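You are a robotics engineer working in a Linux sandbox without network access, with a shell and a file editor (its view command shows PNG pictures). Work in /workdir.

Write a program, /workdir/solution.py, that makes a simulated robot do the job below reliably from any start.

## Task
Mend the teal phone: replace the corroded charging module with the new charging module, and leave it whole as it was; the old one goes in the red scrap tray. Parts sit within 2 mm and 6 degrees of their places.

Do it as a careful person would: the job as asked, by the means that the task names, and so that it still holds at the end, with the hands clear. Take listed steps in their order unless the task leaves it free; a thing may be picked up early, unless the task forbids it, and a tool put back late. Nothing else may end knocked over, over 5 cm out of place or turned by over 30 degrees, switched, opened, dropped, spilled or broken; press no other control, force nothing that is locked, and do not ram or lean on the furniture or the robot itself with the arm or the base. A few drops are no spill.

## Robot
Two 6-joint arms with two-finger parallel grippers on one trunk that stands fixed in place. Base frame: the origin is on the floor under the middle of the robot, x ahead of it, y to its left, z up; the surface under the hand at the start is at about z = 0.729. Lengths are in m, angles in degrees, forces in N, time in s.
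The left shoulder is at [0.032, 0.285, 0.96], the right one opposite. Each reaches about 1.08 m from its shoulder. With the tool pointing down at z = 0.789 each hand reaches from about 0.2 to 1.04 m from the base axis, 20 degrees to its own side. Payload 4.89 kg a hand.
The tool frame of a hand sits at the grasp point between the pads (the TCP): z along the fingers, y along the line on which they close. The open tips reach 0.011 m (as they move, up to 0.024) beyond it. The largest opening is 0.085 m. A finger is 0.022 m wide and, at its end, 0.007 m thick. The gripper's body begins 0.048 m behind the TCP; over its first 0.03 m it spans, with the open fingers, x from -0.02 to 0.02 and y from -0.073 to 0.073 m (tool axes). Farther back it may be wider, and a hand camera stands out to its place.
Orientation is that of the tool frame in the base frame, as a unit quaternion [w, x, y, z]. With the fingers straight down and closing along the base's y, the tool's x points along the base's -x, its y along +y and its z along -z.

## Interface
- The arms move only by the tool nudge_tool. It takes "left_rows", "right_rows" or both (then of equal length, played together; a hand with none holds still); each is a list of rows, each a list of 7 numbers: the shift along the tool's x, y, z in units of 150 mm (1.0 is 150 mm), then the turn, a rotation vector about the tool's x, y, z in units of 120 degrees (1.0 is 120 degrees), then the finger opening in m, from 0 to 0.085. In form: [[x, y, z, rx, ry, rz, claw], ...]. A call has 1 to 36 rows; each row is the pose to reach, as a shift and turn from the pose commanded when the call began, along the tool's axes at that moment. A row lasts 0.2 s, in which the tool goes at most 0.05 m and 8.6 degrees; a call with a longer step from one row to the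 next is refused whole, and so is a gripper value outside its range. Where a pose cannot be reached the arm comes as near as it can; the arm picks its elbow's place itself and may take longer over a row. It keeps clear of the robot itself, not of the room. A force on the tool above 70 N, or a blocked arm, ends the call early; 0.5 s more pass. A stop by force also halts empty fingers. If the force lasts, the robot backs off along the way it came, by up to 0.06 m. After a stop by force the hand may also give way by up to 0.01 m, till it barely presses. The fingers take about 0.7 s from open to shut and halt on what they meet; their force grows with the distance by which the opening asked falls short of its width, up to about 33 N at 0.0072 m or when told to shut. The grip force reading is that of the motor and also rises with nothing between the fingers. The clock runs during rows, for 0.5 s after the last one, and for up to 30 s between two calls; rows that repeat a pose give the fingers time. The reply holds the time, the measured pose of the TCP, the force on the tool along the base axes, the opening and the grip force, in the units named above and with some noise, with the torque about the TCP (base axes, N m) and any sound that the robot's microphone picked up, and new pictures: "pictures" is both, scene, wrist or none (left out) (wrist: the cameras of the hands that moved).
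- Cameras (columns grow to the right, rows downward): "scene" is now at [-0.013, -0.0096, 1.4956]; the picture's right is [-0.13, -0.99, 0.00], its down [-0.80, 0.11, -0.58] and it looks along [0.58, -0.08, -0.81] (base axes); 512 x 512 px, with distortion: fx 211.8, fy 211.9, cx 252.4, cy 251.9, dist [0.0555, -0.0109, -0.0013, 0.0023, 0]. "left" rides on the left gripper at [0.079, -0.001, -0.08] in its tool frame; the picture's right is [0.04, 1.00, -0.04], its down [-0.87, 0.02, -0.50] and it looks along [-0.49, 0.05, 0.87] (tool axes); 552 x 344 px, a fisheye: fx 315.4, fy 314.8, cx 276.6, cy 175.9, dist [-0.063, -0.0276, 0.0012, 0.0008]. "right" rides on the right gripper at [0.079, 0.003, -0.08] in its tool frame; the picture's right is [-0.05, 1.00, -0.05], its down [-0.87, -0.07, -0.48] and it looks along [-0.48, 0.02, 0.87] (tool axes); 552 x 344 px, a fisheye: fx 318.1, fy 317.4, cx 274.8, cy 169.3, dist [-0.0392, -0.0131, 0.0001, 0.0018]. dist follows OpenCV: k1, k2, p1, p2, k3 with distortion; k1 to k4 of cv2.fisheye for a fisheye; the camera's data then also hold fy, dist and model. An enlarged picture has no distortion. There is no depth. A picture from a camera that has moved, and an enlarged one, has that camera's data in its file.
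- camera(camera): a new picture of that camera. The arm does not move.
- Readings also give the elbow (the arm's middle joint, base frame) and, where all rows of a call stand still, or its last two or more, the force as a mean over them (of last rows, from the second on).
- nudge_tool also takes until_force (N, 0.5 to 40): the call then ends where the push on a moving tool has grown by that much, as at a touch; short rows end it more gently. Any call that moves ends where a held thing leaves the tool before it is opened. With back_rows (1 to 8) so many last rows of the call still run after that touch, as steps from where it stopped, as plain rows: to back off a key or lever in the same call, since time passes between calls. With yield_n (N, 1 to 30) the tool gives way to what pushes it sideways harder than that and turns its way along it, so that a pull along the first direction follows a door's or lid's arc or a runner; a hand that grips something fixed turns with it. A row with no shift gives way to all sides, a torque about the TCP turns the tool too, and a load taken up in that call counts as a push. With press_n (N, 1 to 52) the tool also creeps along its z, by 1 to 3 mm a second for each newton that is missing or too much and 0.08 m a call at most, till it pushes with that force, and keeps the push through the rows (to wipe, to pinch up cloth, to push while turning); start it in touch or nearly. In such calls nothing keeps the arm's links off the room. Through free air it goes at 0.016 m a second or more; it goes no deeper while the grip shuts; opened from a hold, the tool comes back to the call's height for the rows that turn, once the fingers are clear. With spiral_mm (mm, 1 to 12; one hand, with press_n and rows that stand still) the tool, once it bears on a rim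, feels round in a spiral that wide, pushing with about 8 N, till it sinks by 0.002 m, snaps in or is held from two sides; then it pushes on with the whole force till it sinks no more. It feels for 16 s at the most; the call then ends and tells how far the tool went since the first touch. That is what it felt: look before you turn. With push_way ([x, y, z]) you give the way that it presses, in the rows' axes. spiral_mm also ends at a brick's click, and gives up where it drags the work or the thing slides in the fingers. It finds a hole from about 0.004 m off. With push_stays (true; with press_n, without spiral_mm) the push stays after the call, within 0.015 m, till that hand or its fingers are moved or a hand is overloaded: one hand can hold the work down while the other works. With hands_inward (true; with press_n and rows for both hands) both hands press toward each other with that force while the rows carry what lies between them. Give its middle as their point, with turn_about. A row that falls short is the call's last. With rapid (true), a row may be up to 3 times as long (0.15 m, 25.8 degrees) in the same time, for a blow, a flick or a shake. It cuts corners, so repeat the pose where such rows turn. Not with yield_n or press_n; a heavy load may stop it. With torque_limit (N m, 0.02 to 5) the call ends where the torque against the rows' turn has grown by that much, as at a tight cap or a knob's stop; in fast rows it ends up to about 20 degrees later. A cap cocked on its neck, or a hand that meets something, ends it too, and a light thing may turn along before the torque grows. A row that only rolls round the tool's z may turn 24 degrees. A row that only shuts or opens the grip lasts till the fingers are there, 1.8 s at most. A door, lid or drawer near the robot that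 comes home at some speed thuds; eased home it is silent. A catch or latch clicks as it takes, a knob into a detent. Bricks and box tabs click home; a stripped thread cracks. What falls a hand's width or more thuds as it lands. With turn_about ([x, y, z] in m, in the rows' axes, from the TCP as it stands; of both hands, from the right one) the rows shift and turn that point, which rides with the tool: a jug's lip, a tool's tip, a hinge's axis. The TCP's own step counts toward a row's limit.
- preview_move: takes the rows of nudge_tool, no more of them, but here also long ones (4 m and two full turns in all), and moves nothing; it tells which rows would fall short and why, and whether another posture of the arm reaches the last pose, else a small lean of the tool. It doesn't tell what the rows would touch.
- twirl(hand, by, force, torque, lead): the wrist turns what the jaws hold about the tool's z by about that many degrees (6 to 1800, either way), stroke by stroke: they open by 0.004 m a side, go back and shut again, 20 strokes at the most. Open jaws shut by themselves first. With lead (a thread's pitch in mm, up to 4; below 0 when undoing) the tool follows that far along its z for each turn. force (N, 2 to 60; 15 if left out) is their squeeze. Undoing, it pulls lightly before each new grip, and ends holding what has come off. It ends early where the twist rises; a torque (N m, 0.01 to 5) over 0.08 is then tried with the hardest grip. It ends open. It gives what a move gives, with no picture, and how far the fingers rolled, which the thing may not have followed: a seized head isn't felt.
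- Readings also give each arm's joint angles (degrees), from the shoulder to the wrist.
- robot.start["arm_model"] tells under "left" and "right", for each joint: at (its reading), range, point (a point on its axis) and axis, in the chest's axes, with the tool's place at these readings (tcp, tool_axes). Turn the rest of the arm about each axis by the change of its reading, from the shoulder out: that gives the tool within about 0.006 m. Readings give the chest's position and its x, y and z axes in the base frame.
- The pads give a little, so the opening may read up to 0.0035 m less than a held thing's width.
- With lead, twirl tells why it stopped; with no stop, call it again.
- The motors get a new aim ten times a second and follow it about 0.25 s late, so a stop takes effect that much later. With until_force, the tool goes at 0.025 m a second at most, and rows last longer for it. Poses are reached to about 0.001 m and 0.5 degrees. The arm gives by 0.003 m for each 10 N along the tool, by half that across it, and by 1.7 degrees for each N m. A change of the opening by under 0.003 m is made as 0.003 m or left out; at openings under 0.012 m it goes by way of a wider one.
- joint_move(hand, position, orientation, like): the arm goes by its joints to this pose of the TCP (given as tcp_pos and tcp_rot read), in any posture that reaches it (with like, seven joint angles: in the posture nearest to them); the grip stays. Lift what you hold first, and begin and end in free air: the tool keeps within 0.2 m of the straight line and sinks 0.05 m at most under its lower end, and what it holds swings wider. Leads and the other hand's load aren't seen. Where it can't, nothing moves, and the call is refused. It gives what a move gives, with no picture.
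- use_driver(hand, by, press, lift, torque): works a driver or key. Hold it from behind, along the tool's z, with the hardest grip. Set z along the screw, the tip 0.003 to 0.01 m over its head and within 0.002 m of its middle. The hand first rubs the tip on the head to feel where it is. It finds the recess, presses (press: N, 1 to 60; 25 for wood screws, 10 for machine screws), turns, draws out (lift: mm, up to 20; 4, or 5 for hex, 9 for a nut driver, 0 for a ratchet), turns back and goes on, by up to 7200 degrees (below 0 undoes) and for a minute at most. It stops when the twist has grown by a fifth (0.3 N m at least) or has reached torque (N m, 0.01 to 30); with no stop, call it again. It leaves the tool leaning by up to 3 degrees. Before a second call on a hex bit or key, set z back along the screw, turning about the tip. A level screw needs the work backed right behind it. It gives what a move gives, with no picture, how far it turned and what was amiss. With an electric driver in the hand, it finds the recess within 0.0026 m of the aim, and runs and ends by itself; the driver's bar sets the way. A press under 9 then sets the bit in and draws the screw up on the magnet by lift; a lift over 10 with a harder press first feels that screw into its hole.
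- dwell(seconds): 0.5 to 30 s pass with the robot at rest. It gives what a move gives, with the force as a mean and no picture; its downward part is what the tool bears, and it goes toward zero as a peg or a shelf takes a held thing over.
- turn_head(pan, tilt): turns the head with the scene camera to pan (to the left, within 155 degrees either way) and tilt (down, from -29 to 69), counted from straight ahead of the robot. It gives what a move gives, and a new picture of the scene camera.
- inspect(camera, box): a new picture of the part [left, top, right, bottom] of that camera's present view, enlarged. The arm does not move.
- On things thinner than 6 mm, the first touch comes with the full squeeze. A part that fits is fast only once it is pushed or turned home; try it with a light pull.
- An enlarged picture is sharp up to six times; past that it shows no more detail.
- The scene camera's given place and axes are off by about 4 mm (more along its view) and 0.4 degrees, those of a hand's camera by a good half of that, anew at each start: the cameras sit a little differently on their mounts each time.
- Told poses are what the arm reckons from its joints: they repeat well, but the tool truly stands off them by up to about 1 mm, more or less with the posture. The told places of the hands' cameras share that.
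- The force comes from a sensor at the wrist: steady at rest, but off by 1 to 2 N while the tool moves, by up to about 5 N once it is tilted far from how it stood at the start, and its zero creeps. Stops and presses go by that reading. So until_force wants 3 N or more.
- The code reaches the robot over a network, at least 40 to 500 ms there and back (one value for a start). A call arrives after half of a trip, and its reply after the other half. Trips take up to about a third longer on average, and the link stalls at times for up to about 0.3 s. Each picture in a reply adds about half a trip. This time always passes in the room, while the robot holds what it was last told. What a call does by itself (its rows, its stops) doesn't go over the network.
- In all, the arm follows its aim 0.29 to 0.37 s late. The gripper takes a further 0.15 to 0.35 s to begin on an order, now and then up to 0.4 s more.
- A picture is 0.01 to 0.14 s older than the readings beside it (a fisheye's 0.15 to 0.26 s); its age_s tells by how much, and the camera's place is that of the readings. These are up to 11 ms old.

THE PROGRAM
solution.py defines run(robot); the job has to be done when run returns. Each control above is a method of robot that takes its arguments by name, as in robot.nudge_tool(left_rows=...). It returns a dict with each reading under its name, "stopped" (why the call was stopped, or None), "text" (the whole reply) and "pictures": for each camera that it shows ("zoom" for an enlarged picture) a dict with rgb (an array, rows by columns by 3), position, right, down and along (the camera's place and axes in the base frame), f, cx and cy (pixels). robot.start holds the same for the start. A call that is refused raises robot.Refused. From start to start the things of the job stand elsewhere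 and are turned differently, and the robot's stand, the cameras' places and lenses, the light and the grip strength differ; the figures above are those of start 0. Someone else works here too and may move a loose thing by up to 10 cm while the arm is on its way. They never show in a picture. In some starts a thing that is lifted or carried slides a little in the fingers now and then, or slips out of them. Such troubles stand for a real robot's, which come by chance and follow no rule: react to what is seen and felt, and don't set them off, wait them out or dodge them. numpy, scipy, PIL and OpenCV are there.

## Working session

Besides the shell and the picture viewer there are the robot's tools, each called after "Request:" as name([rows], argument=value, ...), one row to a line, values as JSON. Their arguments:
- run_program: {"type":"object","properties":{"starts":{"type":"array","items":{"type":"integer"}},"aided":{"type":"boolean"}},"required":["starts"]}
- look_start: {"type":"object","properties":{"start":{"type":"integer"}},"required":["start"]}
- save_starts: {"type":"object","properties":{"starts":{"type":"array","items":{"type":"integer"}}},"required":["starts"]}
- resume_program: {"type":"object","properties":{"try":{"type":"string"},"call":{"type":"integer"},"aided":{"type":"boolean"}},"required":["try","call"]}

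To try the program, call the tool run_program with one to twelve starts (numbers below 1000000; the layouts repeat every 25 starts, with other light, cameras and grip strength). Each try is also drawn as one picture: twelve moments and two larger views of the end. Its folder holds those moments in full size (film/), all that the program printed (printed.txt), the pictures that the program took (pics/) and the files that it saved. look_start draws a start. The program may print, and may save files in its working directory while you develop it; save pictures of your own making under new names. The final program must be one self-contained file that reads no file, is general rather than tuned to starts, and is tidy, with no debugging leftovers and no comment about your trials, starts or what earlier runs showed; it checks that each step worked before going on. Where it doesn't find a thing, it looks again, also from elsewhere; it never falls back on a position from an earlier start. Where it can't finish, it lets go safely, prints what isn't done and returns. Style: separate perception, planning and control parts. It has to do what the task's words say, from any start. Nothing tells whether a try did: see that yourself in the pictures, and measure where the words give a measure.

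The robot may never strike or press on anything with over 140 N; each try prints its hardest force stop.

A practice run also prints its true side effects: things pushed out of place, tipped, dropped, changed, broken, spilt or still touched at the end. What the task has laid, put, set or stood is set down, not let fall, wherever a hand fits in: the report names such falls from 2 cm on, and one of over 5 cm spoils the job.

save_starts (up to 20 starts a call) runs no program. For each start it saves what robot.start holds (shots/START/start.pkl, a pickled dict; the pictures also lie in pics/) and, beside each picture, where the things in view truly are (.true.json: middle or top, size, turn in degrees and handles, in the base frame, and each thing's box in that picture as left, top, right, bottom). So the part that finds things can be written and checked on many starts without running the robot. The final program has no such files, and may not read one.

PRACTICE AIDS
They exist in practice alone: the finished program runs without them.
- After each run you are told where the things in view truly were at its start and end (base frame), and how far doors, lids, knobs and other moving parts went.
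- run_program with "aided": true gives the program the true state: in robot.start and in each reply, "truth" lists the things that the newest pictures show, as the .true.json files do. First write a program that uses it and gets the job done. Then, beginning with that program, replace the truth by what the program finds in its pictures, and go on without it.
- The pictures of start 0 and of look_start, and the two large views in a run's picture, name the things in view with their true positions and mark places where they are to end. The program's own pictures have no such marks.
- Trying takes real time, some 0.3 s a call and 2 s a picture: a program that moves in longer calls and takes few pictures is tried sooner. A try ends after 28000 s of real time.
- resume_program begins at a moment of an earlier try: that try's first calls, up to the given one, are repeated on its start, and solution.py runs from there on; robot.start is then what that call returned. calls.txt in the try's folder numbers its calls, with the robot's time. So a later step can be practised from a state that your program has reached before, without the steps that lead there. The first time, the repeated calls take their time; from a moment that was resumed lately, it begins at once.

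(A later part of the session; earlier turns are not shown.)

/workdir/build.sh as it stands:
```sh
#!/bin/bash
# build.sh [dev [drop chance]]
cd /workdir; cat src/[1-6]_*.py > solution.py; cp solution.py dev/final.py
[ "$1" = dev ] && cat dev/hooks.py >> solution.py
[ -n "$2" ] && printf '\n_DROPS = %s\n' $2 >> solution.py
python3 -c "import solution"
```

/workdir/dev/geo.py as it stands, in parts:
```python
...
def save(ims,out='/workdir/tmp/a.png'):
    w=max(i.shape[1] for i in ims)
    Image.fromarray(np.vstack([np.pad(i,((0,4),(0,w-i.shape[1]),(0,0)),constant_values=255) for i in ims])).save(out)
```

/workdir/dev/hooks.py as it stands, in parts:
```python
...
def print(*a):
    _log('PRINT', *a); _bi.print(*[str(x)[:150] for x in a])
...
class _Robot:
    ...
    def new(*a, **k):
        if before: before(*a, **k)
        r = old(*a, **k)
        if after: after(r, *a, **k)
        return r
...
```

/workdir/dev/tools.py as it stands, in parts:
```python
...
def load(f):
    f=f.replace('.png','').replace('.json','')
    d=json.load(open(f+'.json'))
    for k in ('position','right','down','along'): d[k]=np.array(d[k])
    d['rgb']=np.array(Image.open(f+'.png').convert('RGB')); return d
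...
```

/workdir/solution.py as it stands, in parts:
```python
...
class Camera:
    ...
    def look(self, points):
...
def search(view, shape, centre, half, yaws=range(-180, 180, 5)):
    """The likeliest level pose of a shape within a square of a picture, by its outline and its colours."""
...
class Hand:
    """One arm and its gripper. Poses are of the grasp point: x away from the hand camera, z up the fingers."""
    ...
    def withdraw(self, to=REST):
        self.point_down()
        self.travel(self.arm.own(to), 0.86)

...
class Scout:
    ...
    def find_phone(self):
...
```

View /workdir/runs/052_start238/film.png

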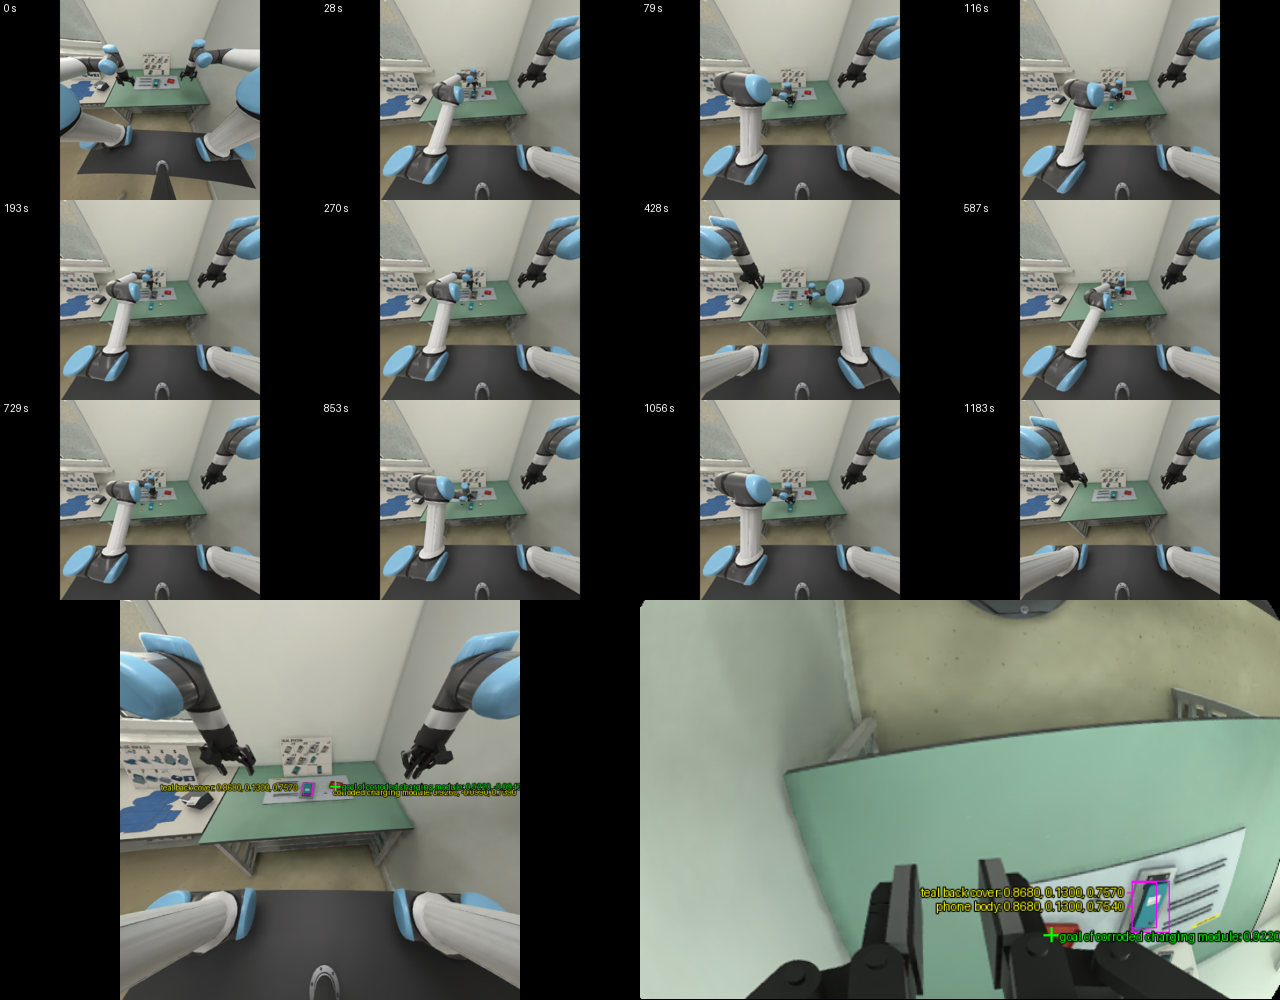

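```bash
cd /workdir && sed -n 429,470p runs/052_start238/log.txt | cut -c1-190; echo; sed -n 738,775p runs/052_start162/log.txt | cut -c1-190; python3 - <<'E'
import pickle,glob,numpy as np
for r in sorted(glob.glob('runs/05[12]_*')):
    st,calls=pickle.load(open(r+'/calls.pkl','rb'))
    m=[(max(np.linalg.norm(c.get(s+'_wrist_force',[0,0,0])) for s in('left','right')),i+1) for i,(n,k,c) in enumerate(calls)]
    print(r,[(round(a,1),b) for a,b in sorted(m)[-3:]])
E
```

```text
171 358.5  -turn_over overturned link strip
171 358.5  -grasp overturned link strip
172 360.9     mvL   tip (-79.9 39.4 18.5 | 5.1 0.2 0.2) err [ 0.15 -0.11  0.13] w 20.9/20.2 g 0 f [-0.4  0.7  0.3] 
173 362.7     mvL F tip (-80.1 39.4 6.3 | 5.1 0.2 0.2) err [ 0.35 -0.11  0.07] w 20.9/20.2 g 0 f [0.  0.2 0.1] 
174 364.6     mvL F tip (-80.1 39.2 -0.1 | 5.1 0.2 0.1) err [ 0.35 -0.01  0.  ] w 20.9/20.2 g 0 f [-0.8  0.7  1.4] : the force on the tool changed by as much
175 366.1     mvL F tip (-79.3 39.3 0.2 | 5.1 0.2 0.1) err [-0.45 -0.01 -0.  ] w 20.9/20.2 g 0 f [-0.6  0.3  0.9] : the force on the tool changed by as much
176 367.4     mvL F tip (-79.3 39.3 0.2 | 5.1 0.2 0.1) err [-0.45 -0.01  0.  ] w 20.9/20.2 g 0 f [-0.5  0.6  0.8] : the force on the tool changed by as much
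177 369.4     mvL   tip (-79.4 39.1 0.0 | 5.1 0.2 0.1) err [-0.35  0.19 -0.1 ] w 13.2/11.2 g 19 f [-0.4  0.6  0.6] 
178 370.8     mvL   tip (-79.4 39.1 0.0 | 5.1 0.2 0.1) err [-0.35  0.19 -0.1 ] w 13.2/8.2 g 23 f [-0.5  0.5  0.5] 
178 370.8   hold Hold(width=14.7, depth=5.960000000000001, at=(-31, 0), yaw=0.0, play=7.0, tight=False, lean=0)
179 372.3     mvL   tip (-79.5 39.2 7.3 | 5.1 0.2 0.1) err [-0.25  0.09  0.6 ] w 13.2/8.2 g 24 f [0.2 0.6 0.6] 
180 376.1     mvL   tip (-297.2 152.3 224.3 | 3.6 0.2 0.2) err [-1.   0.1 -0.6] w 13.2/8.2 g 23 f [-0.1  0.5  0.2] 
181 381.1     mv   tip (-263.7 -216.7 226.8 | -41.6 -0.2 0.2) err [-0.08 -0.27  0.37] w 27.6/27.2 g 0 f [-0.1  0.   0.4] 
182 384.9     mv   tip (-280.3 -202.0 258.6 | 139.1 70.2 -179.4) err [-0.28 -0.17  0.27] w 27.6/27.2 g 0 f [ 1.1 -1.5 -1.9] 
183 388.1     mvL   tip (-408.8 -89.2 237.5 | -41.6 -0.0 0.3) err [-0.61  0.51  0.14] w 13.2/8.2 g 23 f [-0.4 -0.1  0.6] 
184 391.0     mvL   tip (-392.4 -104.0 254.6 | -41.5 -70.1 0.2) err [ 0.09  0.11 -0.86] w 13.2/8.2 g 23 f [-2.4  2.9  3.1] 
185 392.6     mvL   tip (-343.0 -147.3 229.5 | -41.3 -70.0 0.0) err [ 0.  -0.   0.2] w 13.2/8.2 g 23 f [-2.1  2.8  2.7] 
186 394.0     mv   tip (-315.8 -171.0 275.7 | 139.1 70.3 -179.6) err [-0.08 -0.13  0.09] w 27.6/27.2 g 0 f [ 1.  -1.8 -2.2] 
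187 397.1     mv F tip (-329.7 -158.7 282.8 | 139.1 70.3 -179.6) err [-0.26  0.11 -0.25] w 27.6/27.2 g 0 f [ 1.3 -1.1 -2.1] 
188 398.7     mv   tip (-329.8 -158.2 283.0 | 139.0 70.3 -179.5) err [-0.56  0.01 -0.25] w 13.2/11.2 g 19 f [ 1.9 -0.9 -2.1] 
189 400.1     mv   tip (-329.8 -158.1 282.9 | 139.0 70.3 -179.5) err [-0.56 -0.09 -0.15] w 13.2/8.2 g 23 f [ 1.8 -0.9 -1.9] 
190 401.9     mvL   tip (-343.6 -146.8 229.8 | -41.6 -70.0 0.2) err [ 0.2 -0.2  0.1] w 27.6/27.2 g 0 f [-2.1  2.8  3.3] 
191 405.6     mvL   tip (-409.3 -88.9 238.3 | -41.5 -0.3 -0.0) err [-0.21  0.01 -0.06] w 27.1/27.2 g 0 f [-0.7  0.7  0.4] 
192 409.2     mvL   tip (-438.4 154.0 424.4 | 3.6 0.2 0.0) err [-0.2 -0.7 -0.1] w 27.6/27.2 g 0 f [ 0.5 -0.8  1.2] 
192 409.2  -let_go
193 413.8     mv   tip (-263.3 -216.8 227.4 | -41.6 0.2 0.2) err [-0.58 -0.07 -0.83] w 13.2/8.2 g 23 f [-0.5 -0.1  0.5] 
194 415.0     mv   tip (-263.5 -216.8 227.2 | -41.6 0.2 0.2) err [ 0.2 -0.   0.2] w 13.2/8.2 g 24 f [-0.6 -0.2  0.7] 
194 415.0  -carry
195 420.1     mv   tip (-156.0 -247.5 13.9 | 89.9 -0.1 0.4) err [0.02 0.01 0.53] w 13.2/8.2 g 24 f [-0.4  0.2  0.3] 
195 420.1  -lower
196 421.1     mv   tip (-156.0 -247.5 14.0 | 89.9 -0.0 -0.2) err [0.22 0.01 0.22] w 13.2/8.2 g 23 f [-0.5 -0.1  0.4] 
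197 424.3     mv F tip (-155.6 -247.6 -20.6 | 89.9 -0.0 -0.2) err [-0.08  0.11 -0.52] w 13.2/8.2 g 23 f [-0.5  0.1  1.1] 
198 426.3     mv F tip (-155.6 -247.4 -24.3 | 89.9 -0.0 -0.2) err [-0.18 -0.09  0.  ] w 13.2/8.2 g 23 f [-0.4  0.1  1.4] ): the force on the tool changed by as muc
199 427.8     mv F tip (-155.6 -247.4 -24.3 | 89.9 -0.0 -0.2) err [-0.18 -0.09  0.  ] w 13.2/8.2 g 24 f [-0.4  0.3  0.9] ): the force on the tool changed by as muc
199 427.8   rest 0.8
200 429.6     mv   tip (-155.5 -247.4 -24.0 | 89.9 -0.0 -0.2) err [-0.28 -0.09 -0.1 ] w 19.2/19.2 g 0 f [-0.3  0.   0.8] 
201 431.2     mv   tip (-156.0 -247.6 18.3 | 89.9 -0.0 -0.2) err [0.32 0.11 0.23] w 19.2/19.2 g 0 f [-0.2  0.6 -0.1] 
202 436.3     mv   tip (-399.8 -465.1 423.9 | 3.8 0.2 0.2) err [ 0.6 -0.3  0. ] w 19.2/19.2 g 0 f [-0.1  0.1  0.1] 
203 442.1     mvL   tip (-155.8 -247.2 17.8 | -89.8 -0.0 0.0) err [0.67 0.03 1.33] w 30.5/29.2 g 0 f [-1.2  0.5  0.2] 
204 442.1   fit link strip [41] score 0.98 seat (-155.1 -220.8 -27.4 | -90.0 0.1 0.3) chg (1.5 -0.9 -1.2 | 0.1 0.1 0.0) 
204 442.1  -grasp link strip
205 444.8     mvL   tip (-156.6 -248.3 18.8 | -90.2 -0.0 0.0) err [ 0.61 -0.48 -0.27] w 20.4/20.2 g 0 f [-1.2  0.9  0.6] 

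296 592.0  -turn_over overturned speaker box
296 592.0  -grasp overturned speaker box
297 594.0     mvL   tip (-196.8 -56.8 26.2 | -165.3 -0.0 0.2) err [-0.44  0.07 -0.49] w 60.5/59.7 g 0 f [-0.3  0.3  0.7] 
298 597.2     mvL F tip (-197.0 -57.3 -14.7 | -165.3 -0.0 0.2) err [-0.34  0.57  0.14] w 60.5/59.7 g 0 f [-0.6  0.2  0.5] 
299 599.5     mvL F tip (-196.7 -56.7 -24.8 | -165.3 -0.0 0.2) err [-0.44 -0.03 -0.12] w 60.5/59.7 g 0 f [-0.6  0.3  0.7] 
300 601.5     mvL   tip (-196.8 -56.8 -26.4 | -165.3 -0.0 0.2) err [-0.44  0.07 -0.22] w 52.5/50.7 g 18 f [-0.1  0.4  4.2] 
301 602.8     mvL   tip (-196.7 -56.7 -26.4 | -165.3 -0.0 0.2) err [-0.44 -0.03 -0.22] w 52.5/47.7 g 17 f [-0.9  1.   5.4] 
301 602.8   hold Hold(width=53.2, depth=7.359999999999999, at=(0, 0), yaw=0.0, play=7.0, tight=False, lean=0)
302 604.1     mvL   tip (-196.8 -56.8 -19.4 | -165.3 -0.0 0.2) err [-0.44  0.07  0.78] w 52.5/47.7 g 18 f [-0.2  0.9 -0.5] 
303 610.1     mvL   tip (-16.4 189.9 227.0 | -10.5 -0.2 0.0) err [0.  0.5 0. ] w 52.5/47.7 g 17 f [-0.2 -0.3 -0.1] 
304 615.2     mv   tip (-87.4 -154.2 177.9 | 34.3 -0.3 -0.1) err [ 0.24 -0.87 -0.25] w 36.5/36.2 g 0 f [-0.7 -0.6  0.6] 
305 619.0     mv   tip (-99.2 -136.5 209.0 | 34.5 0.4 110.1) err [-0.26 -0.87 -0.45] w 36.5/36.2 g 0 f [ 4.3 -1.6  1.5] 
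306 622.2     mvL   tip (-182.5 -16.6 240.8 | -55.1 0.3 0.0) err [-0.11 -0.09  0.14] w 52.5/47.7 g 17 f [0.3 0.3 0.4] 
307 624.9     mvL   tip (-171.3 -32.9 254.7 | -55.7 -70.2 0.1) err [-0.41  0.21 -0.26] w 52.5/47.7 g 16 f [-1.5  1.   1.4] 
308 626.4     mvL   tip (-134.0 -87.2 230.4 | -55.3 -70.1 -0.2) err [-0.3  0.5  0.1] w 52.5/47.7 g 17 f [-2.   1.9  1.5] 
309 627.8     mv   tip (-126.3 -98.6 226.6 | 34.6 0.3 110.0) err [ 0.07 -0.02 -0.91] w 36.5/36.2 g 0 f [ 4.7 -1.9  1.7] 
310 630.7     mv F tip (-136.7 -83.4 233.0 | 34.6 0.3 110.0) err [-0.26  0.22 -0.46] w 36.5/36.2 g 0 f [ 5.  -1.1  1.2] 
311 632.7     mv   tip (-137.2 -82.6 232.9 | 34.6 0.3 110.0) err [-0.26  0.22 -0.06] w 22.4/20.2 g 17 f [ 4.6 -0.9  1.3] 
312 634.0     mv   tip (-137.2 -82.5 232.9 | 34.6 0.3 110.0) err [-0.26  0.12 -0.06] w 22.4/17.2 g 18 f [ 4.2 -0.9  1. ] 
313 635.7     mvL   tip (-135.8 -84.4 231.8 | -55.3 -70.1 -0.2) err [-0.3  0.3 -0.1] w 66.9/66.7 g 0 f [-1.6  0.9  1.7] 
314 639.3     mvL   tip (-182.4 -17.7 244.6 | -55.4 0.0 0.0) err [-0.41  0.91 -0.26] w 66.9/66.7 g 0 f [0.2 0.9 0.6] 
315 642.8     mvL   tip (-152.7 224.8 429.9 | -10.3 0.2 -0.0) err [0.2 0.5 0.5] w 66.9/66.7 g 0 f [-0.2  0.4  0.1] 
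315 642.8  -let_go
316 647.4     mv   tip (-87.1 -154.8 177.3 | 34.4 0.1 0.1) err [-0.36 -0.37 -0.65] w 22.4/17.2 g 17 f [-0.3  0.7  0.5] 
317 648.5     mv   tip (-87.2 -154.7 178.2 | 34.5 0.0 0.3) err [ 0.1  0.  -0.9] w 22.4/17.2 g 17 f [-0.4  0.5  0.1] 
317 648.5  -carry
318 653.0     mv   tip (-221.5 -142.1 17.6 | -89.7 0.2 -0.1) err [-0.12 -0.11 -0.8 ] w 22.4/17.2 g 17 f [-0.5 -0.3  0.4] 
318 653.0  -lower
319 654.0     mv   tip (-221.5 -142.1 17.7 | -89.7 0.2 -0.1) err [-0.12 -0.11 -0.58] w 22.4/17.2 g 17 f [-0.3 -0.5  0.5] 
320 657.3     mv F tip (-221.3 -142.0 -22.7 | -89.7 0.2 -0.1) err [-0.32 -0.31  0.04] w 22.4/17.2 g 17 f [-0.3 -0.3  0.8] 
321 659.3     mv F tip (-221.0 -141.8 -26.1 | -89.7 0.2 -0.1) err [-0.52 -0.51  0.  ] w 22.4/17.2 g 17 f [-0.5 -0.2  0.8] ): the force on the tool changed by as muc
322 660.6     mv F tip (-221.0 -141.7 -26.1 | -89.7 0.2 -0.1) err [-0.52 -0.61  0.  ] w 22.4/17.2 g 17 f [-0.4  0.   0.9] ): the force on the tool changed by as muc
322 660.6   rest 0.6
323 662.3     mv   tip (-220.9 -141.8 -25.8 | -89.7 0.2 -0.1) err [-0.62 -0.51 -0.  ] w 28.5/28.2 g 0 f [-0.4 -0.2  0.6] 
324 663.9     mv   tip (-222.3 -142.0 20.3 | -89.7 0.2 -0.1) err [ 0.68 -0.11  0.51] w 28.5/28.2 g 0 f [-0.5  0.   0.4] 
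325 668.4     mv   tip (-263.8 -384.1 423.8 | -10.3 -0.2 -0.1) err [ 0.8 -0.6  0. ] w 28.5/28.2 g 0 f [-0.7  0.3  0.6] 
326 673.5     mvL   tip (-222.0 -142.0 28.0 | 0.1 0.1 0.1) err [0.73 0.48 0.41] w 70.1/68.7 g 0 f [0.5 0.6 0.8] 
327 673.5   fit speaker box [65] score 0.96 seat (-169.5 -143.4 -29.9 | 0.5 -0.3 0.1) chg (-0.7 -1.8 -1.0 | 0.2 -0.4 -0.1) 
runs/051_start112 [(np.float64(24.2), 223), (np.float64(24.9), 290), (np.float64(27.1), 224)]
runs/051_start114 [(np.float64(22.6), 159), (np.float64(25.2), 160), (np.float64(27.8), 161)]
runs/051_start136 [(np.float64(19.2), 289), (np.float64(21.3), 290), (np.float64(23.7), 291)]
runs/051_start137 [(np.float64(23.2), 343), (np.float64(23.9), 214), (np.float64(25.0), 215)]
runs/051_start139 [(np.float64(24.1), 283), (np.float64(24.4), 183), (np.float64(26.6), 184)]
runs/051_start154 [(np.float64(14.6), 157), (np.float64(14.8), 289), (np.float64(15.6), 221)]
runs/051_start156 [(np.float64(20.0), 222), (np.float64(21.7), 287), (np.float64(24.4), 288)]
runs/051_start157 [(np.float64(22.1), 198), (np.float64(24.4), 199), (np.float64(26.9), 200)]
runs/051_start158 [(np.float64(23.7), 161), (np.float64(24.8), 322), (np.float64(27.0), 162)]
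runs/051_start213 [(np.float64(24.8), 164), (np.float64(25.8), 233), (np.float64(27.4), 165)]
runs/052_start161 [(np.float64(14.8), 335), (np.float64(15.9), 496), (np.float64(18.6), 497)]
runs/052_start162 [(np.float64(23.3), 351), (np.float64(25.5), 352), (np.float64(28.6), 353)]
runs/052_start164 [(np.float64(24.4), 319), (np.float64(27.1), 320), (np.float64(27.3), 229)]
runs/052_start186 [(np.float64(20.2), 398), (np.float64(22.1), 399), (np.float64(24.2), 400)]
runs/052_start187 [(np.float64(20.2), 439), (np.float64(24.3), 440), (np.float64(26.8), 441)]
runs/052_start238 [(np.float64(17.1), 458), (np.float64(19.4), 349), (np.float64(20.5), 350)]
```

```bash
cd /workdir && cat src/[1-5]_*.py > solution.py && cat >> solution.py <<'E'

def run(robot):
    from PIL import Image
    hands = Hand(robot, "right"), Hand(robot, "left")
    scout = Scout(robot, hands)
    hands[1].withdraw()
    view, phone = scout.find_phone()
    c = phone[:3, 3] + (0.27, 0.0, 0.10)
    pts = np.array([c + (0, y, z) for y in (-0.24, 0.24) for z in (-0.13, 0.15)])
    v = scout.scene.look(pts)
    Image.fromarray(np.clip(v.rgb, 0, 255).astype(np.uint8)).save("leaflet_view.png")
E
python3 -c "import solution"
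```

```text
(no output)
```

Request:
run_program(starts=[0,25,50,75,100,125,12,37], aided=true)

```text
start 0: the program ran to its end; ended at 8 s after 5 calls; force stops 0; side effects: none; picture: runs/053_start0/film.png
truly, at the start (base frame, m): phone body middle [0.61, 0.039, 0.76], turned -108.0 degrees; charging module middle [0.57, -0.068, 0.746], turned -83.0 degrees; teal back cover middle [0.61, 0.039, 0.764], turned -108.0 degrees; scrap top [0.636, -0.201, 0.741], turned 148.0 degrees; red scrap tray middle [0.636, -0.201, 0.747], turned 148.0 degrees; phone holder middle [0.61, 0.039, 0.747], turned -108.0 degrees; port repair parts board middle [0.63, 0.058, 0.736], turned -91.0 degrees; port repair leaflet middle [0.898, 0.04, 0.862], turned -94.0 degrees
truly, at the end (base frame, m): phone body middle [0.61, 0.039, 0.76], turned -108.0 degrees; charging module middle [0.57, -0.068, 0.746], turned -83.0 degrees; teal back cover middle [0.61, 0.039, 0.764], turned -108.0 degrees; scrap top [0.636, -0.201, 0.741], turned 148.0 degrees

start 25: the program ran to its end; ended at 9 s after 5 calls; force stops 0; side effects: none; picture: runs/053_start25/film.png
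truly, at the start (base frame, m): phone body middle [0.61, 0.039, 0.76], turned -108.0 degrees; charging module middle [0.57, -0.068, 0.746], turned -83.0 degrees; teal back cover middle [0.61, 0.039, 0.764], turned -108.0 degrees; scrap top [0.636, -0.201, 0.741], turned 148.0 degrees; phone holder middle [0.61, 0.039, 0.747], turned -108.0 degrees; port repair parts board middle [0.63, 0.058, 0.736], turned -91.0 degrees; red scrap tray middle [0.636, -0.201, 0.747], turned 148.0 degrees; port repair leaflet middle [0.898, 0.04, 0.862], turned -94.0 degrees
truly, at the end (base frame, m): phone body middle [0.61, 0.039, 0.76], turned -108.0 degrees; charging module middle [0.57, -0.068, 0.746], turned -83.0 degrees; teal back cover middle [0.61, 0.039, 0.764], turned -108.0 degrees; scrap top [0.636, -0.201, 0.741], turned 148.0 degrees

start 50: the program ran to its end; ended at 11 s after 5 calls; force stops 0; side effects: none; picture: runs/053_start50/film.png
truly, at the start (base frame, m): phone body middle [0.61, 0.039, 0.76], turned -108.0 degrees; charging module middle [0.57, -0.068, 0.746], turned -83.0 degrees; teal back cover middle [0.61, 0.039, 0.764], turned -108.0 degrees; scrap top [0.636, -0.201, 0.741], turned 148.0 degrees; red scrap tray middle [0.636, -0.201, 0.747], turned 148.0 degrees; port repair parts board middle [0.63, 0.058, 0.736], turned -91.0 degrees; phone holder middle [0.61, 0.039, 0.747], turned -108.0 degrees; port repair leaflet middle [0.898, 0.04, 0.862], turned -94.0 degrees
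truly, at the end (base frame, m): phone body middle [0.61, 0.039, 0.76], turned -108.0 degrees; charging module middle [0.57, -0.068, 0.746], turned -83.0 degrees; teal back cover middle [0.61, 0.039, 0.764], turned -108.0 degrees; scrap top [0.636, -0.201, 0.741], turned 148.0 degrees

start 75: the program ran to its end; ended at 10 s after 5 calls; force stops 0; side effects: none; picture: runs/053_start75/film.png
truly, at the start (base frame, m): phone body middle [0.61, 0.039, 0.76], turned -108.0 degrees; charging module middle [0.57, -0.068, 0.746], turned -83.0 degrees; teal back cover middle [0.61, 0.039, 0.764], turned -108.0 degrees; scrap top [0.636, -0.201, 0.741], turned 148.0 degrees; red scrap tray middle [0.636, -0.201, 0.747], turned 148.0 degrees; port repair parts board middle [0.63, 0.058, 0.736], turned -91.0 degrees; phone holder middle [0.61, 0.039, 0.747], turned -108.0 degrees; port repair leaflet middle [0.898, 0.04, 0.862], turned -94.0 degrees
truly, at the end (base frame, m): phone body middle [0.61, 0.039, 0.76], turned -108.0 degrees; charging module middle [0.57, -0.068, 0.746], turned -83.0 degrees; teal back cover middle [0.61, 0.039, 0.764], turned -108.0 degrees; scrap top [0.636, -0.201, 0.741], turned 148.0 degrees

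start 100: the program ran to its end; ended at 9 s after 5 calls; force stops 0; side effects: none; picture: runs/053_start100/film.png
truly, at the start (base frame, m): phone body middle [0.61, 0.039, 0.76], turned -108.0 degrees; charging module middle [0.57, -0.068, 0.746], turned -83.0 degrees; teal back cover middle [0.61, 0.039, 0.764], turned -108.0 degrees; scrap top [0.636, -0.201, 0.741], turned 148.0 degrees; red scrap tray middle [0.636, -0.201, 0.747], turned 148.0 degrees; port repair parts board middle [0.63, 0.058, 0.736], turned -91.0 degrees; phone holder middle [0.61, 0.039, 0.747], turned -108.0 degrees; port repair leaflet middle [0.898, 0.04, 0.862], turned -94.0 degrees
truly, at the end (base frame, m): phone body middle [0.61, 0.039, 0.76], turned -108.0 degrees; charging module middle [0.57, -0.068, 0.746], turned -83.0 degrees; teal back cover middle [0.61, 0.039, 0.764], turned -108.0 degrees; scrap top [0.636, -0.201, 0.741], turned 148.0 degrees

start 125: the program ran to its end; ended at 8 s after 5 calls; force stops 0; side effects: none; picture: runs/053_start125/film.png
truly, at the start (base frame, m): phone body middle [0.61, 0.039, 0.76], turned -108.0 degrees; charging module middle [0.57, -0.068, 0.746], turned -83.0 degrees; teal back cover middle [0.61, 0.039, 0.764], turned -108.0 degrees; scrap top [0.636, -0.201, 0.741], turned 148.0 degrees; red scrap tray middle [0.636, -0.201, 0.747], turned 148.0 degrees; phone holder middle [0.61, 0.039, 0.747], turned -108.0 degrees; port repair parts board middle [0.63, 0.058, 0.736], turned -91.0 degrees; port repair leaflet middle [0.898, 0.04, 0.862], turned -94.0 degrees
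truly, at the end (base frame, m): phone body middle [0.61, 0.039, 0.76], turned -108.0 degrees; charging module middle [0.57, -0.068, 0.746], turned -83.0 degrees; teal back cover middle [0.61, 0.039, 0.764], turned -108.0 degrees; scrap top [0.636, -0.201, 0.741], turned 148.0 degrees

start 12: the program ran to its end; ended at 9 s after 5 calls; force stops 0; side effects: none; picture: runs/053_start12/film.png
truly, at the start (base frame, m): phone body middle [0.63, 0.115, 0.756], turned -79.0 degrees; charging module middle [0.578, -0.009, 0.742], turned -90.0 degrees; teal back cover middle [0.63, 0.115, 0.759], turned -79.0 degrees; scrap top [0.662, -0.089, 0.736], turned -91.0 degrees; red scrap tray middle [0.662, -0.089, 0.742], turned -91.0 degrees; phone holder middle [0.63, 0.115, 0.742], turned -79.0 degrees; port repair parts board middle [0.635, 0.124, 0.732], turned -86.0 degrees; port repair leaflet middle [0.9, 0.142, 0.857], turned -87.0 degrees
truly, at the end (base frame, m): phone body middle [0.63, 0.115, 0.756], turned -79.0 degrees; charging module middle [0.578, -0.009, 0.742], turned -90.0 degrees; teal back cover middle [0.63, 0.115, 0.759], turned -79.0 degrees; scrap top [0.662, -0.089, 0.736], turned -91.0 degrees

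start 37: the program ran to its end; ended at 9 s after 5 calls; force stops 0; side effects: none; picture: runs/053_start37/film.png
truly, at the start (base frame, m): phone body middle [0.63, 0.115, 0.756], turned -79.0 degrees; charging module middle [0.578, -0.009, 0.742], turned -90.0 degrees; teal back cover middle [0.63, 0.115, 0.759], turned -79.0 degrees; scrap top [0.662, -0.089, 0.736], turned -91.0 degrees; red scrap tray middle [0.662, -0.089, 0.742], turned -91.0 degrees; phone holder middle [0.63, 0.115, 0.742], turned -79.0 degrees; port repair parts board middle [0.635, 0.124, 0.732], turned -86.0 degrees
truly, at the end (base frame, m): phone body middle [0.63, 0.115, 0.756], turned -79.0 degrees; charging module middle [0.578, -0.009, 0.742], turned -90.0 degrees; teal back cover middle [0.63, 0.115, 0.759], turned -79.0 degrees; scrap top [0.662, -0.089, 0.736], turned -91.0 degrees
```

Request:
run_program(starts=[1,2,3,4,5,6,7,8,9,14], aided=true)

```text
start 1: the program ran to its end; ended at 8 s after 5 calls; force stops 0; side effects: none; picture: runs/054_start1/film.png
truly, at the start (base frame, m): phone body middle [0.671, -0.045, 0.765], turned -90.0 degrees; charging module middle [0.6, -0.148, 0.752], turned -95.0 degrees; teal back cover middle [0.671, -0.045, 0.769], turned -90.0 degrees; scrap top [0.671, -0.291, 0.746], turned 170.0 degrees; red scrap tray middle [0.671, -0.291, 0.752], turned 170.0 degrees; port repair parts board middle [0.673, -0.022, 0.742], turned -95.0 degrees; phone holder middle [0.671, -0.045, 0.752], turned -90.0 degrees
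truly, at the end (base frame, m): phone body middle [0.671, -0.045, 0.765], turned -90.0 degrees; charging module middle [0.6, -0.148, 0.752], turned -95.0 degrees; teal back cover middle [0.671, -0.045, 0.769], turned -90.0 degrees; scrap top [0.671, -0.291, 0.746], turned 170.0 degrees

start 2: the program ran to its end; ended at 9 s after 5 calls; force stops 0; side effects: none; picture: runs/054_start2/film.png
truly, at the start (base frame, m): phone body middle [0.656, 0.053, 0.755], turned -78.0 degrees; charging module middle [0.6, -0.086, 0.741], turned -86.0 degrees; teal back cover middle [0.656, 0.053, 0.758], turned -78.0 degrees; scrap top [0.7, -0.172, 0.735], turned 151.0 degrees; phone holder middle [0.656, 0.053, 0.741], turned -78.0 degrees; port repair parts board middle [0.652, 0.052, 0.731], turned -86.0 degrees; red scrap tray middle [0.7, -0.172, 0.741], turned 151.0 degrees; port repair leaflet middle [0.919, 0.07, 0.856], turned -83.0 degrees
truly, at the end (base frame, m): phone body middle [0.656, 0.053, 0.755], turned -78.0 degrees; charging module middle [0.6, -0.086, 0.741], turned -86.0 degrees; teal back cover middle [0.656, 0.053, 0.758], turned -78.0 degrees; scrap top [0.7, -0.172, 0.735], turned 151.0 degrees

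start 3: the program ran to its end; ended at 9 s after 5 calls; force stops 0; side effects: none; picture: runs/054_start3/film.png
truly, at the start (base frame, m): phone body middle [0.69, 0.018, 0.768], turned -81.0 degrees; charging module middle [0.639, -0.098, 0.756], turned -115.0 degrees; teal back cover middle [0.69, 0.018, 0.772], turned -81.0 degrees; scrap top [0.7, -0.202, 0.75], turned -52.0 degrees; red scrap tray middle [0.7, -0.202, 0.756], turned -52.0 degrees; phone holder middle [0.69, 0.018, 0.755], turned -81.0 degrees; port repair parts board middle [0.695, 0.033, 0.746], turned -87.0 degrees
truly, at the end (base frame, m): phone body middle [0.69, 0.018, 0.768], turned -81.0 degrees; charging module middle [0.639, -0.098, 0.756], turned -115.0 degrees; teal back cover middle [0.69, 0.018, 0.772], turned -81.0 degrees; scrap top [0.7, -0.202, 0.75], turned -52.0 degrees

start 4: the program ran to its end; ended at 8 s after 5 calls; force stops 0; side effects: none; picture: runs/054_start4/film.png
truly, at the start (base frame, m): phone body middle [0.61, 0.043, 0.766], turned -72.0 degrees; charging module middle [0.564, -0.101, 0.753], turned -92.0 degrees; teal back cover middle [0.61, 0.043, 0.769], turned -72.0 degrees; scrap top [0.632, -0.192, 0.747], turned -91.0 degrees; phone holder middle [0.61, 0.043, 0.753], turned -72.0 degrees; port repair parts board middle [0.629, 0.031, 0.743], turned -92.0 degrees; red scrap tray middle [0.632, -0.192, 0.753], turned -91.0 degrees; port repair leaflet middle [0.902, 0.029, 0.868], turned -91.0 degrees
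truly, at the end (base frame, m): phone body middle [0.61, 0.043, 0.766], turned -72.0 degrees; charging module middle [0.564, -0.101, 0.753], turned -92.0 degrees; teal back cover middle [0.61, 0.043, 0.769], turned -72.0 degrees; scrap top [0.632, -0.192, 0.747], turned -91.0 degrees

start 5: the program ran to its end; ended at 8 s after 5 calls; force stops 0; side effects: none; picture: runs/054_start5/film.png
truly, at the start (base frame, m): phone body middle [0.729, -0.086, 0.751], turned -75.0 degrees; charging module middle [0.664, -0.222, 0.738], turned 105.0 degrees; teal back cover middle [0.729, -0.086, 0.754], turned -75.0 degrees; scrap top [0.751, -0.34, 0.732], turned -171.0 degrees; phone holder middle [0.729, -0.086, 0.738], turned -75.0 degrees; port repair parts board middle [0.738, -0.101, 0.728], turned -94.0 degrees; red scrap tray middle [0.751, -0.34, 0.738], turned -171.0 degrees
truly, at the end (base frame, m): phone body middle [0.729, -0.086, 0.751], turned -75.0 degrees; charging module middle [0.664, -0.222, 0.738], turned 105.0 degrees; teal back cover middle [0.729, -0.086, 0.754], turned -75.0 degrees; scrap top [0.751, -0.34, 0.732], turned -171.0 degrees

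start 6: the program ran to its end; ended at 10 s after 5 calls; force stops 0; side effects: none; picture: runs/054_start6/film.png
truly, at the start (base frame, m): phone body middle [0.631, 0.03, 0.758], turned -75.0 degrees; charging module middle [0.607, -0.09, 0.743], turned -102.0 degrees; teal back cover middle [0.631, 0.03, 0.761], turned -75.0 degrees; scrap top [0.697, -0.16, 0.737], turned 32.0 degrees; phone holder middle [0.631, 0.03, 0.744], turned -75.0 degrees; port repair parts board middle [0.657, 0.043, 0.733], turned -86.0 degrees; red scrap tray middle [0.697, -0.16, 0.743], turned 32.0 degrees; port repair leaflet middle [0.923, 0.037, 0.858], turned -87.0 degrees
truly, at the end (base frame, m): phone body middle [0.631, 0.03, 0.758], turned -75.0 degrees; charging module middle [0.607, -0.09, 0.743], turned -102.0 degrees; teal back cover middle [0.631, 0.03, 0.761], turned -75.0 degrees; scrap top [0.697, -0.16, 0.737], turned 32.0 degrees

start 7: the program ran to its end; ended at 8 s after 5 calls; force stops 0; side effects: none; picture: runs/054_start7/film.png
truly, at the start (base frame, m): phone body middle [0.644, -0.036, 0.755], turned -102.0 degrees; charging module middle [0.589, -0.144, 0.741], turned -93.0 degrees; teal back cover middle [0.644, -0.036, 0.758], turned -102.0 degrees; scrap top [0.641, -0.247, 0.735], turned 4.0 degrees; red scrap tray middle [0.641, -0.247, 0.741], turned 4.0 degrees; phone holder middle [0.644, -0.036, 0.742], turned -102.0 degrees; port repair parts board middle [0.658, -0.02, 0.732], turned -93.0 degrees
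truly, at the end (base frame, m): phone body middle [0.644, -0.036, 0.755], turned -102.0 degrees; charging module middle [0.589, -0.144, 0.741], turned -93.0 degrees; teal back cover middle [0.644, -0.036, 0.758], turned -102.0 degrees; scrap top [0.641, -0.247, 0.735], turned 4.0 degrees

start 8: the program ran to its end; ended at 9 s after 5 calls; force stops 0; side effects: none; picture: runs/054_start8/film.png
truly, at the start (base frame, m): phone body middle [0.675, -0.054, 0.754], turned -76.0 degrees; charging module middle [0.599, -0.167, 0.741], turned -89.0 degrees; teal back cover middle [0.675, -0.054, 0.758], turned -76.0 degrees; scrap top [0.688, -0.27, 0.735], turned 99.0 degrees; red scrap tray middle [0.688, -0.27, 0.741], turned 99.0 degrees; phone holder middle [0.675, -0.054, 0.741], turned -76.0 degrees; port repair parts board middle [0.671, -0.04, 0.731], turned -93.0 degrees; port repair leaflet middle [0.94, -0.049, 0.856], turned -95.0 degrees
truly, at the end (base frame, m): phone body middle [0.675, -0.054, 0.754], turned -76.0 degrees; charging module middle [0.599, -0.167, 0.741], turned -89.0 degrees; teal back cover middle [0.675, -0.054, 0.758], turned -76.0 degrees; scrap top [0.688, -0.27, 0.735], turned 99.0 degrees

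start 9: the program ran to its end; ended at 6 s after 5 calls; force stops 0; side effects: none; picture: runs/054_start9/film.png
truly, at the start (base frame, m): phone body middle [0.64, 0.074, 0.757], turned -92.0 degrees; charging module middle [0.621, -0.042, 0.743], turned -75.0 degrees; teal back cover middle [0.64, 0.074, 0.76], turned -92.0 degrees; scrap top [0.721, -0.122, 0.737], turned -103.0 degrees; red scrap tray middle [0.721, -0.122, 0.743], turned -103.0 degrees; phone holder middle [0.64, 0.074, 0.743], turned -92.0 degrees; port repair parts board middle [0.666, 0.088, 0.733], turned -83.0 degrees
truly, at the end (base frame, m): phone body middle [0.64, 0.074, 0.757], turned -92.0 degrees; charging module middle [0.621, -0.042, 0.743], turned -75.0 degrees; teal back cover middle [0.64, 0.074, 0.76], turned -92.0 degrees; scrap top [0.721, -0.122, 0.737], turned -103.0 degrees

start 14: the program ran to its end; ended at 9 s after 5 calls; force stops 0; side effects: none; picture: runs/054_start14/film.png
truly, at the start (base frame, m): phone body middle [0.676, 0.157, 0.767], turned -66.0 degrees; charging module middle [0.635, 0.001, 0.755], turned -93.0 degrees; teal back cover middle [0.676, 0.157, 0.771], turned -66.0 degrees; scrap top [0.731, -0.085, 0.75], turned 154.0 degrees; phone holder middle [0.676, 0.157, 0.755], turned -66.0 degrees; port repair parts board middle [0.688, 0.138, 0.746], turned -83.0 degrees; red scrap tray middle [0.731, -0.085, 0.756], turned 154.0 degrees
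truly, at the end (base frame, m): phone body middle [0.676, 0.157, 0.767], turned -66.0 degrees; charging module middle [0.635, 0.001, 0.755], turned -93.0 degrees; teal back cover middle [0.676, 0.157, 0.771], turned -66.0 degrees; scrap top [0.731, -0.085, 0.75], turned 154.0 degrees
```

```bash
cd /workdir && ./build.sh && python3 - <<'E'
from PIL import Image, ImageDraw
fs=['053_start0','053_start12']+['054_start%d'%i for i in (1,2,3,4,5,6,7,8,9,14)]
W,H=500,330
o=Image.new('RGB',(W*3,H*4))
for i,f in enumerate(fs):
    im=Image.open(f'runs/{f}/leaflet_view.png'); print(im.size,end=' ')
    w,h=im.size
    im=im.crop((int(w*.1),int(h*.08),int(w*.9),int(h*.95))).resize((W,H),Image.LANCZOS); ImageDraw.Draw(im).text((3,3),f,fill='red'); o.paste(im,(W*(i%3),H*(i//3)))
o.save('/tmp/o.png')
E
```

```text
(512, 512) (512, 512) (512, 512) (512, 512) (512, 512) (512, 512) (512, 512) (512, 512) (512, 512) (512, 512) (512, 512) (512, 512) 
```

View /tmp/o.png

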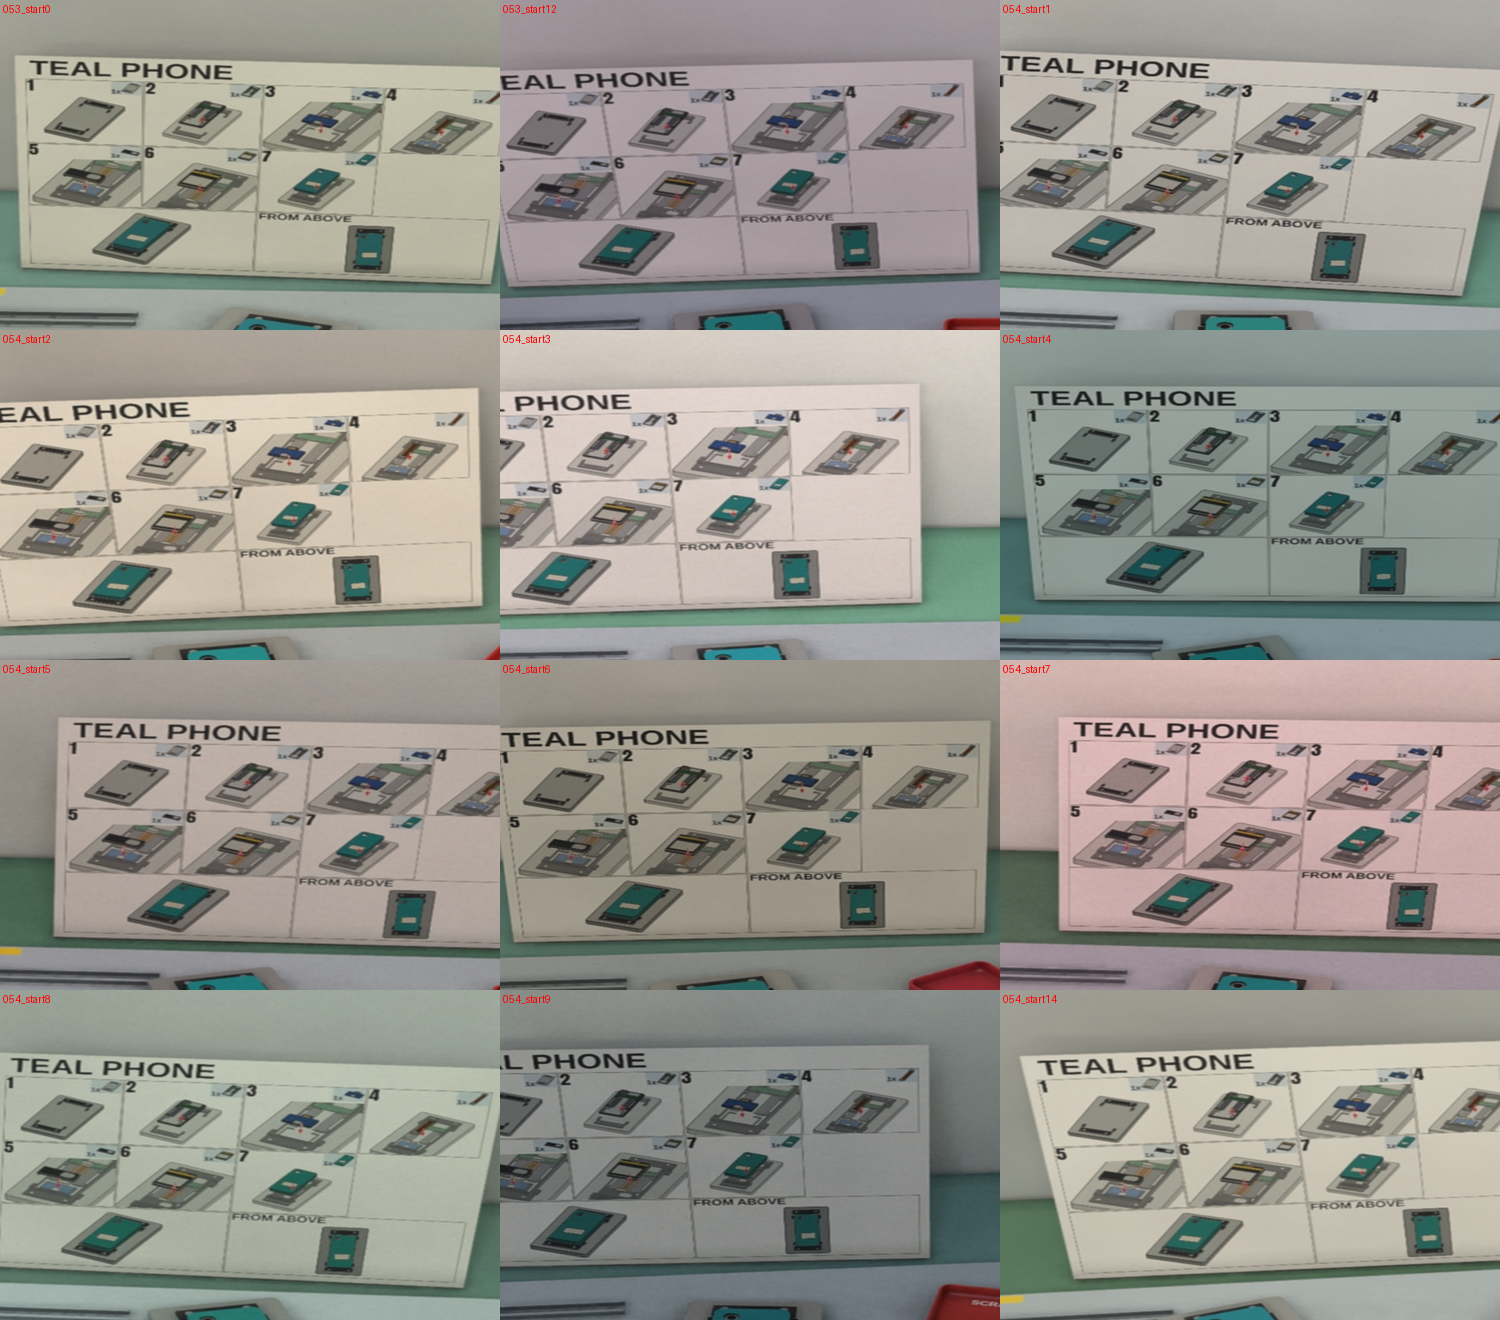

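```bash
cd /workdir; ./build.sh && wc -l solution.py && awk 'length>120{print FILENAME": "FNR}' solution.py; python3 -m pyflakes solution.py 2>&1 | head; python3 - <<'E'
import ast,re,collections
s=open('solution.py').read(); t=ast.parse(s)
names=set()
for n in ast.walk(t):
    if isinstance(n,(ast.FunctionDef,ast.ClassDef)): names.add(n.name)
    if isinstance(n,ast.Name) and isinstance(n.ctx,ast.Store): names.add(n.id)
    if isinstance(n,ast.Attribute) and isinstance(n.ctx,ast.Store): names.add(n.attr)
    if isinstance(n,ast.arg): names.add(n.arg)
    if isinstance(n,ast.alias): names.add(n.asname or n.name)
c=collections.Counter(re.findall(r'\w+',s))
print('single use:',[n for n in names if c[n]<2])
print([l for l in s.splitlines() if re.search(r'truth|open\(|pickle|imwrite|\.save|start ?\d|trial|TODO|debug',l)])
E
grep -n "print(" solution.py; md5sum solution.py; cp solution.py old/final_055.py
```

```text
1764 solution.py
python3.13: No module named pyflakes
single use: ['run']
[]
1742:                print(f"Trying again: {setback}")
1757:                print(f"Stopped: {setback}. Not done: {'; '.join(name for name, *_ in remaining)}.")
1761:        print("The phone is mended and the corroded module lies in the scrap tray.")
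bb76a0fd14f52dcdde967846da113b55  solution.py
```

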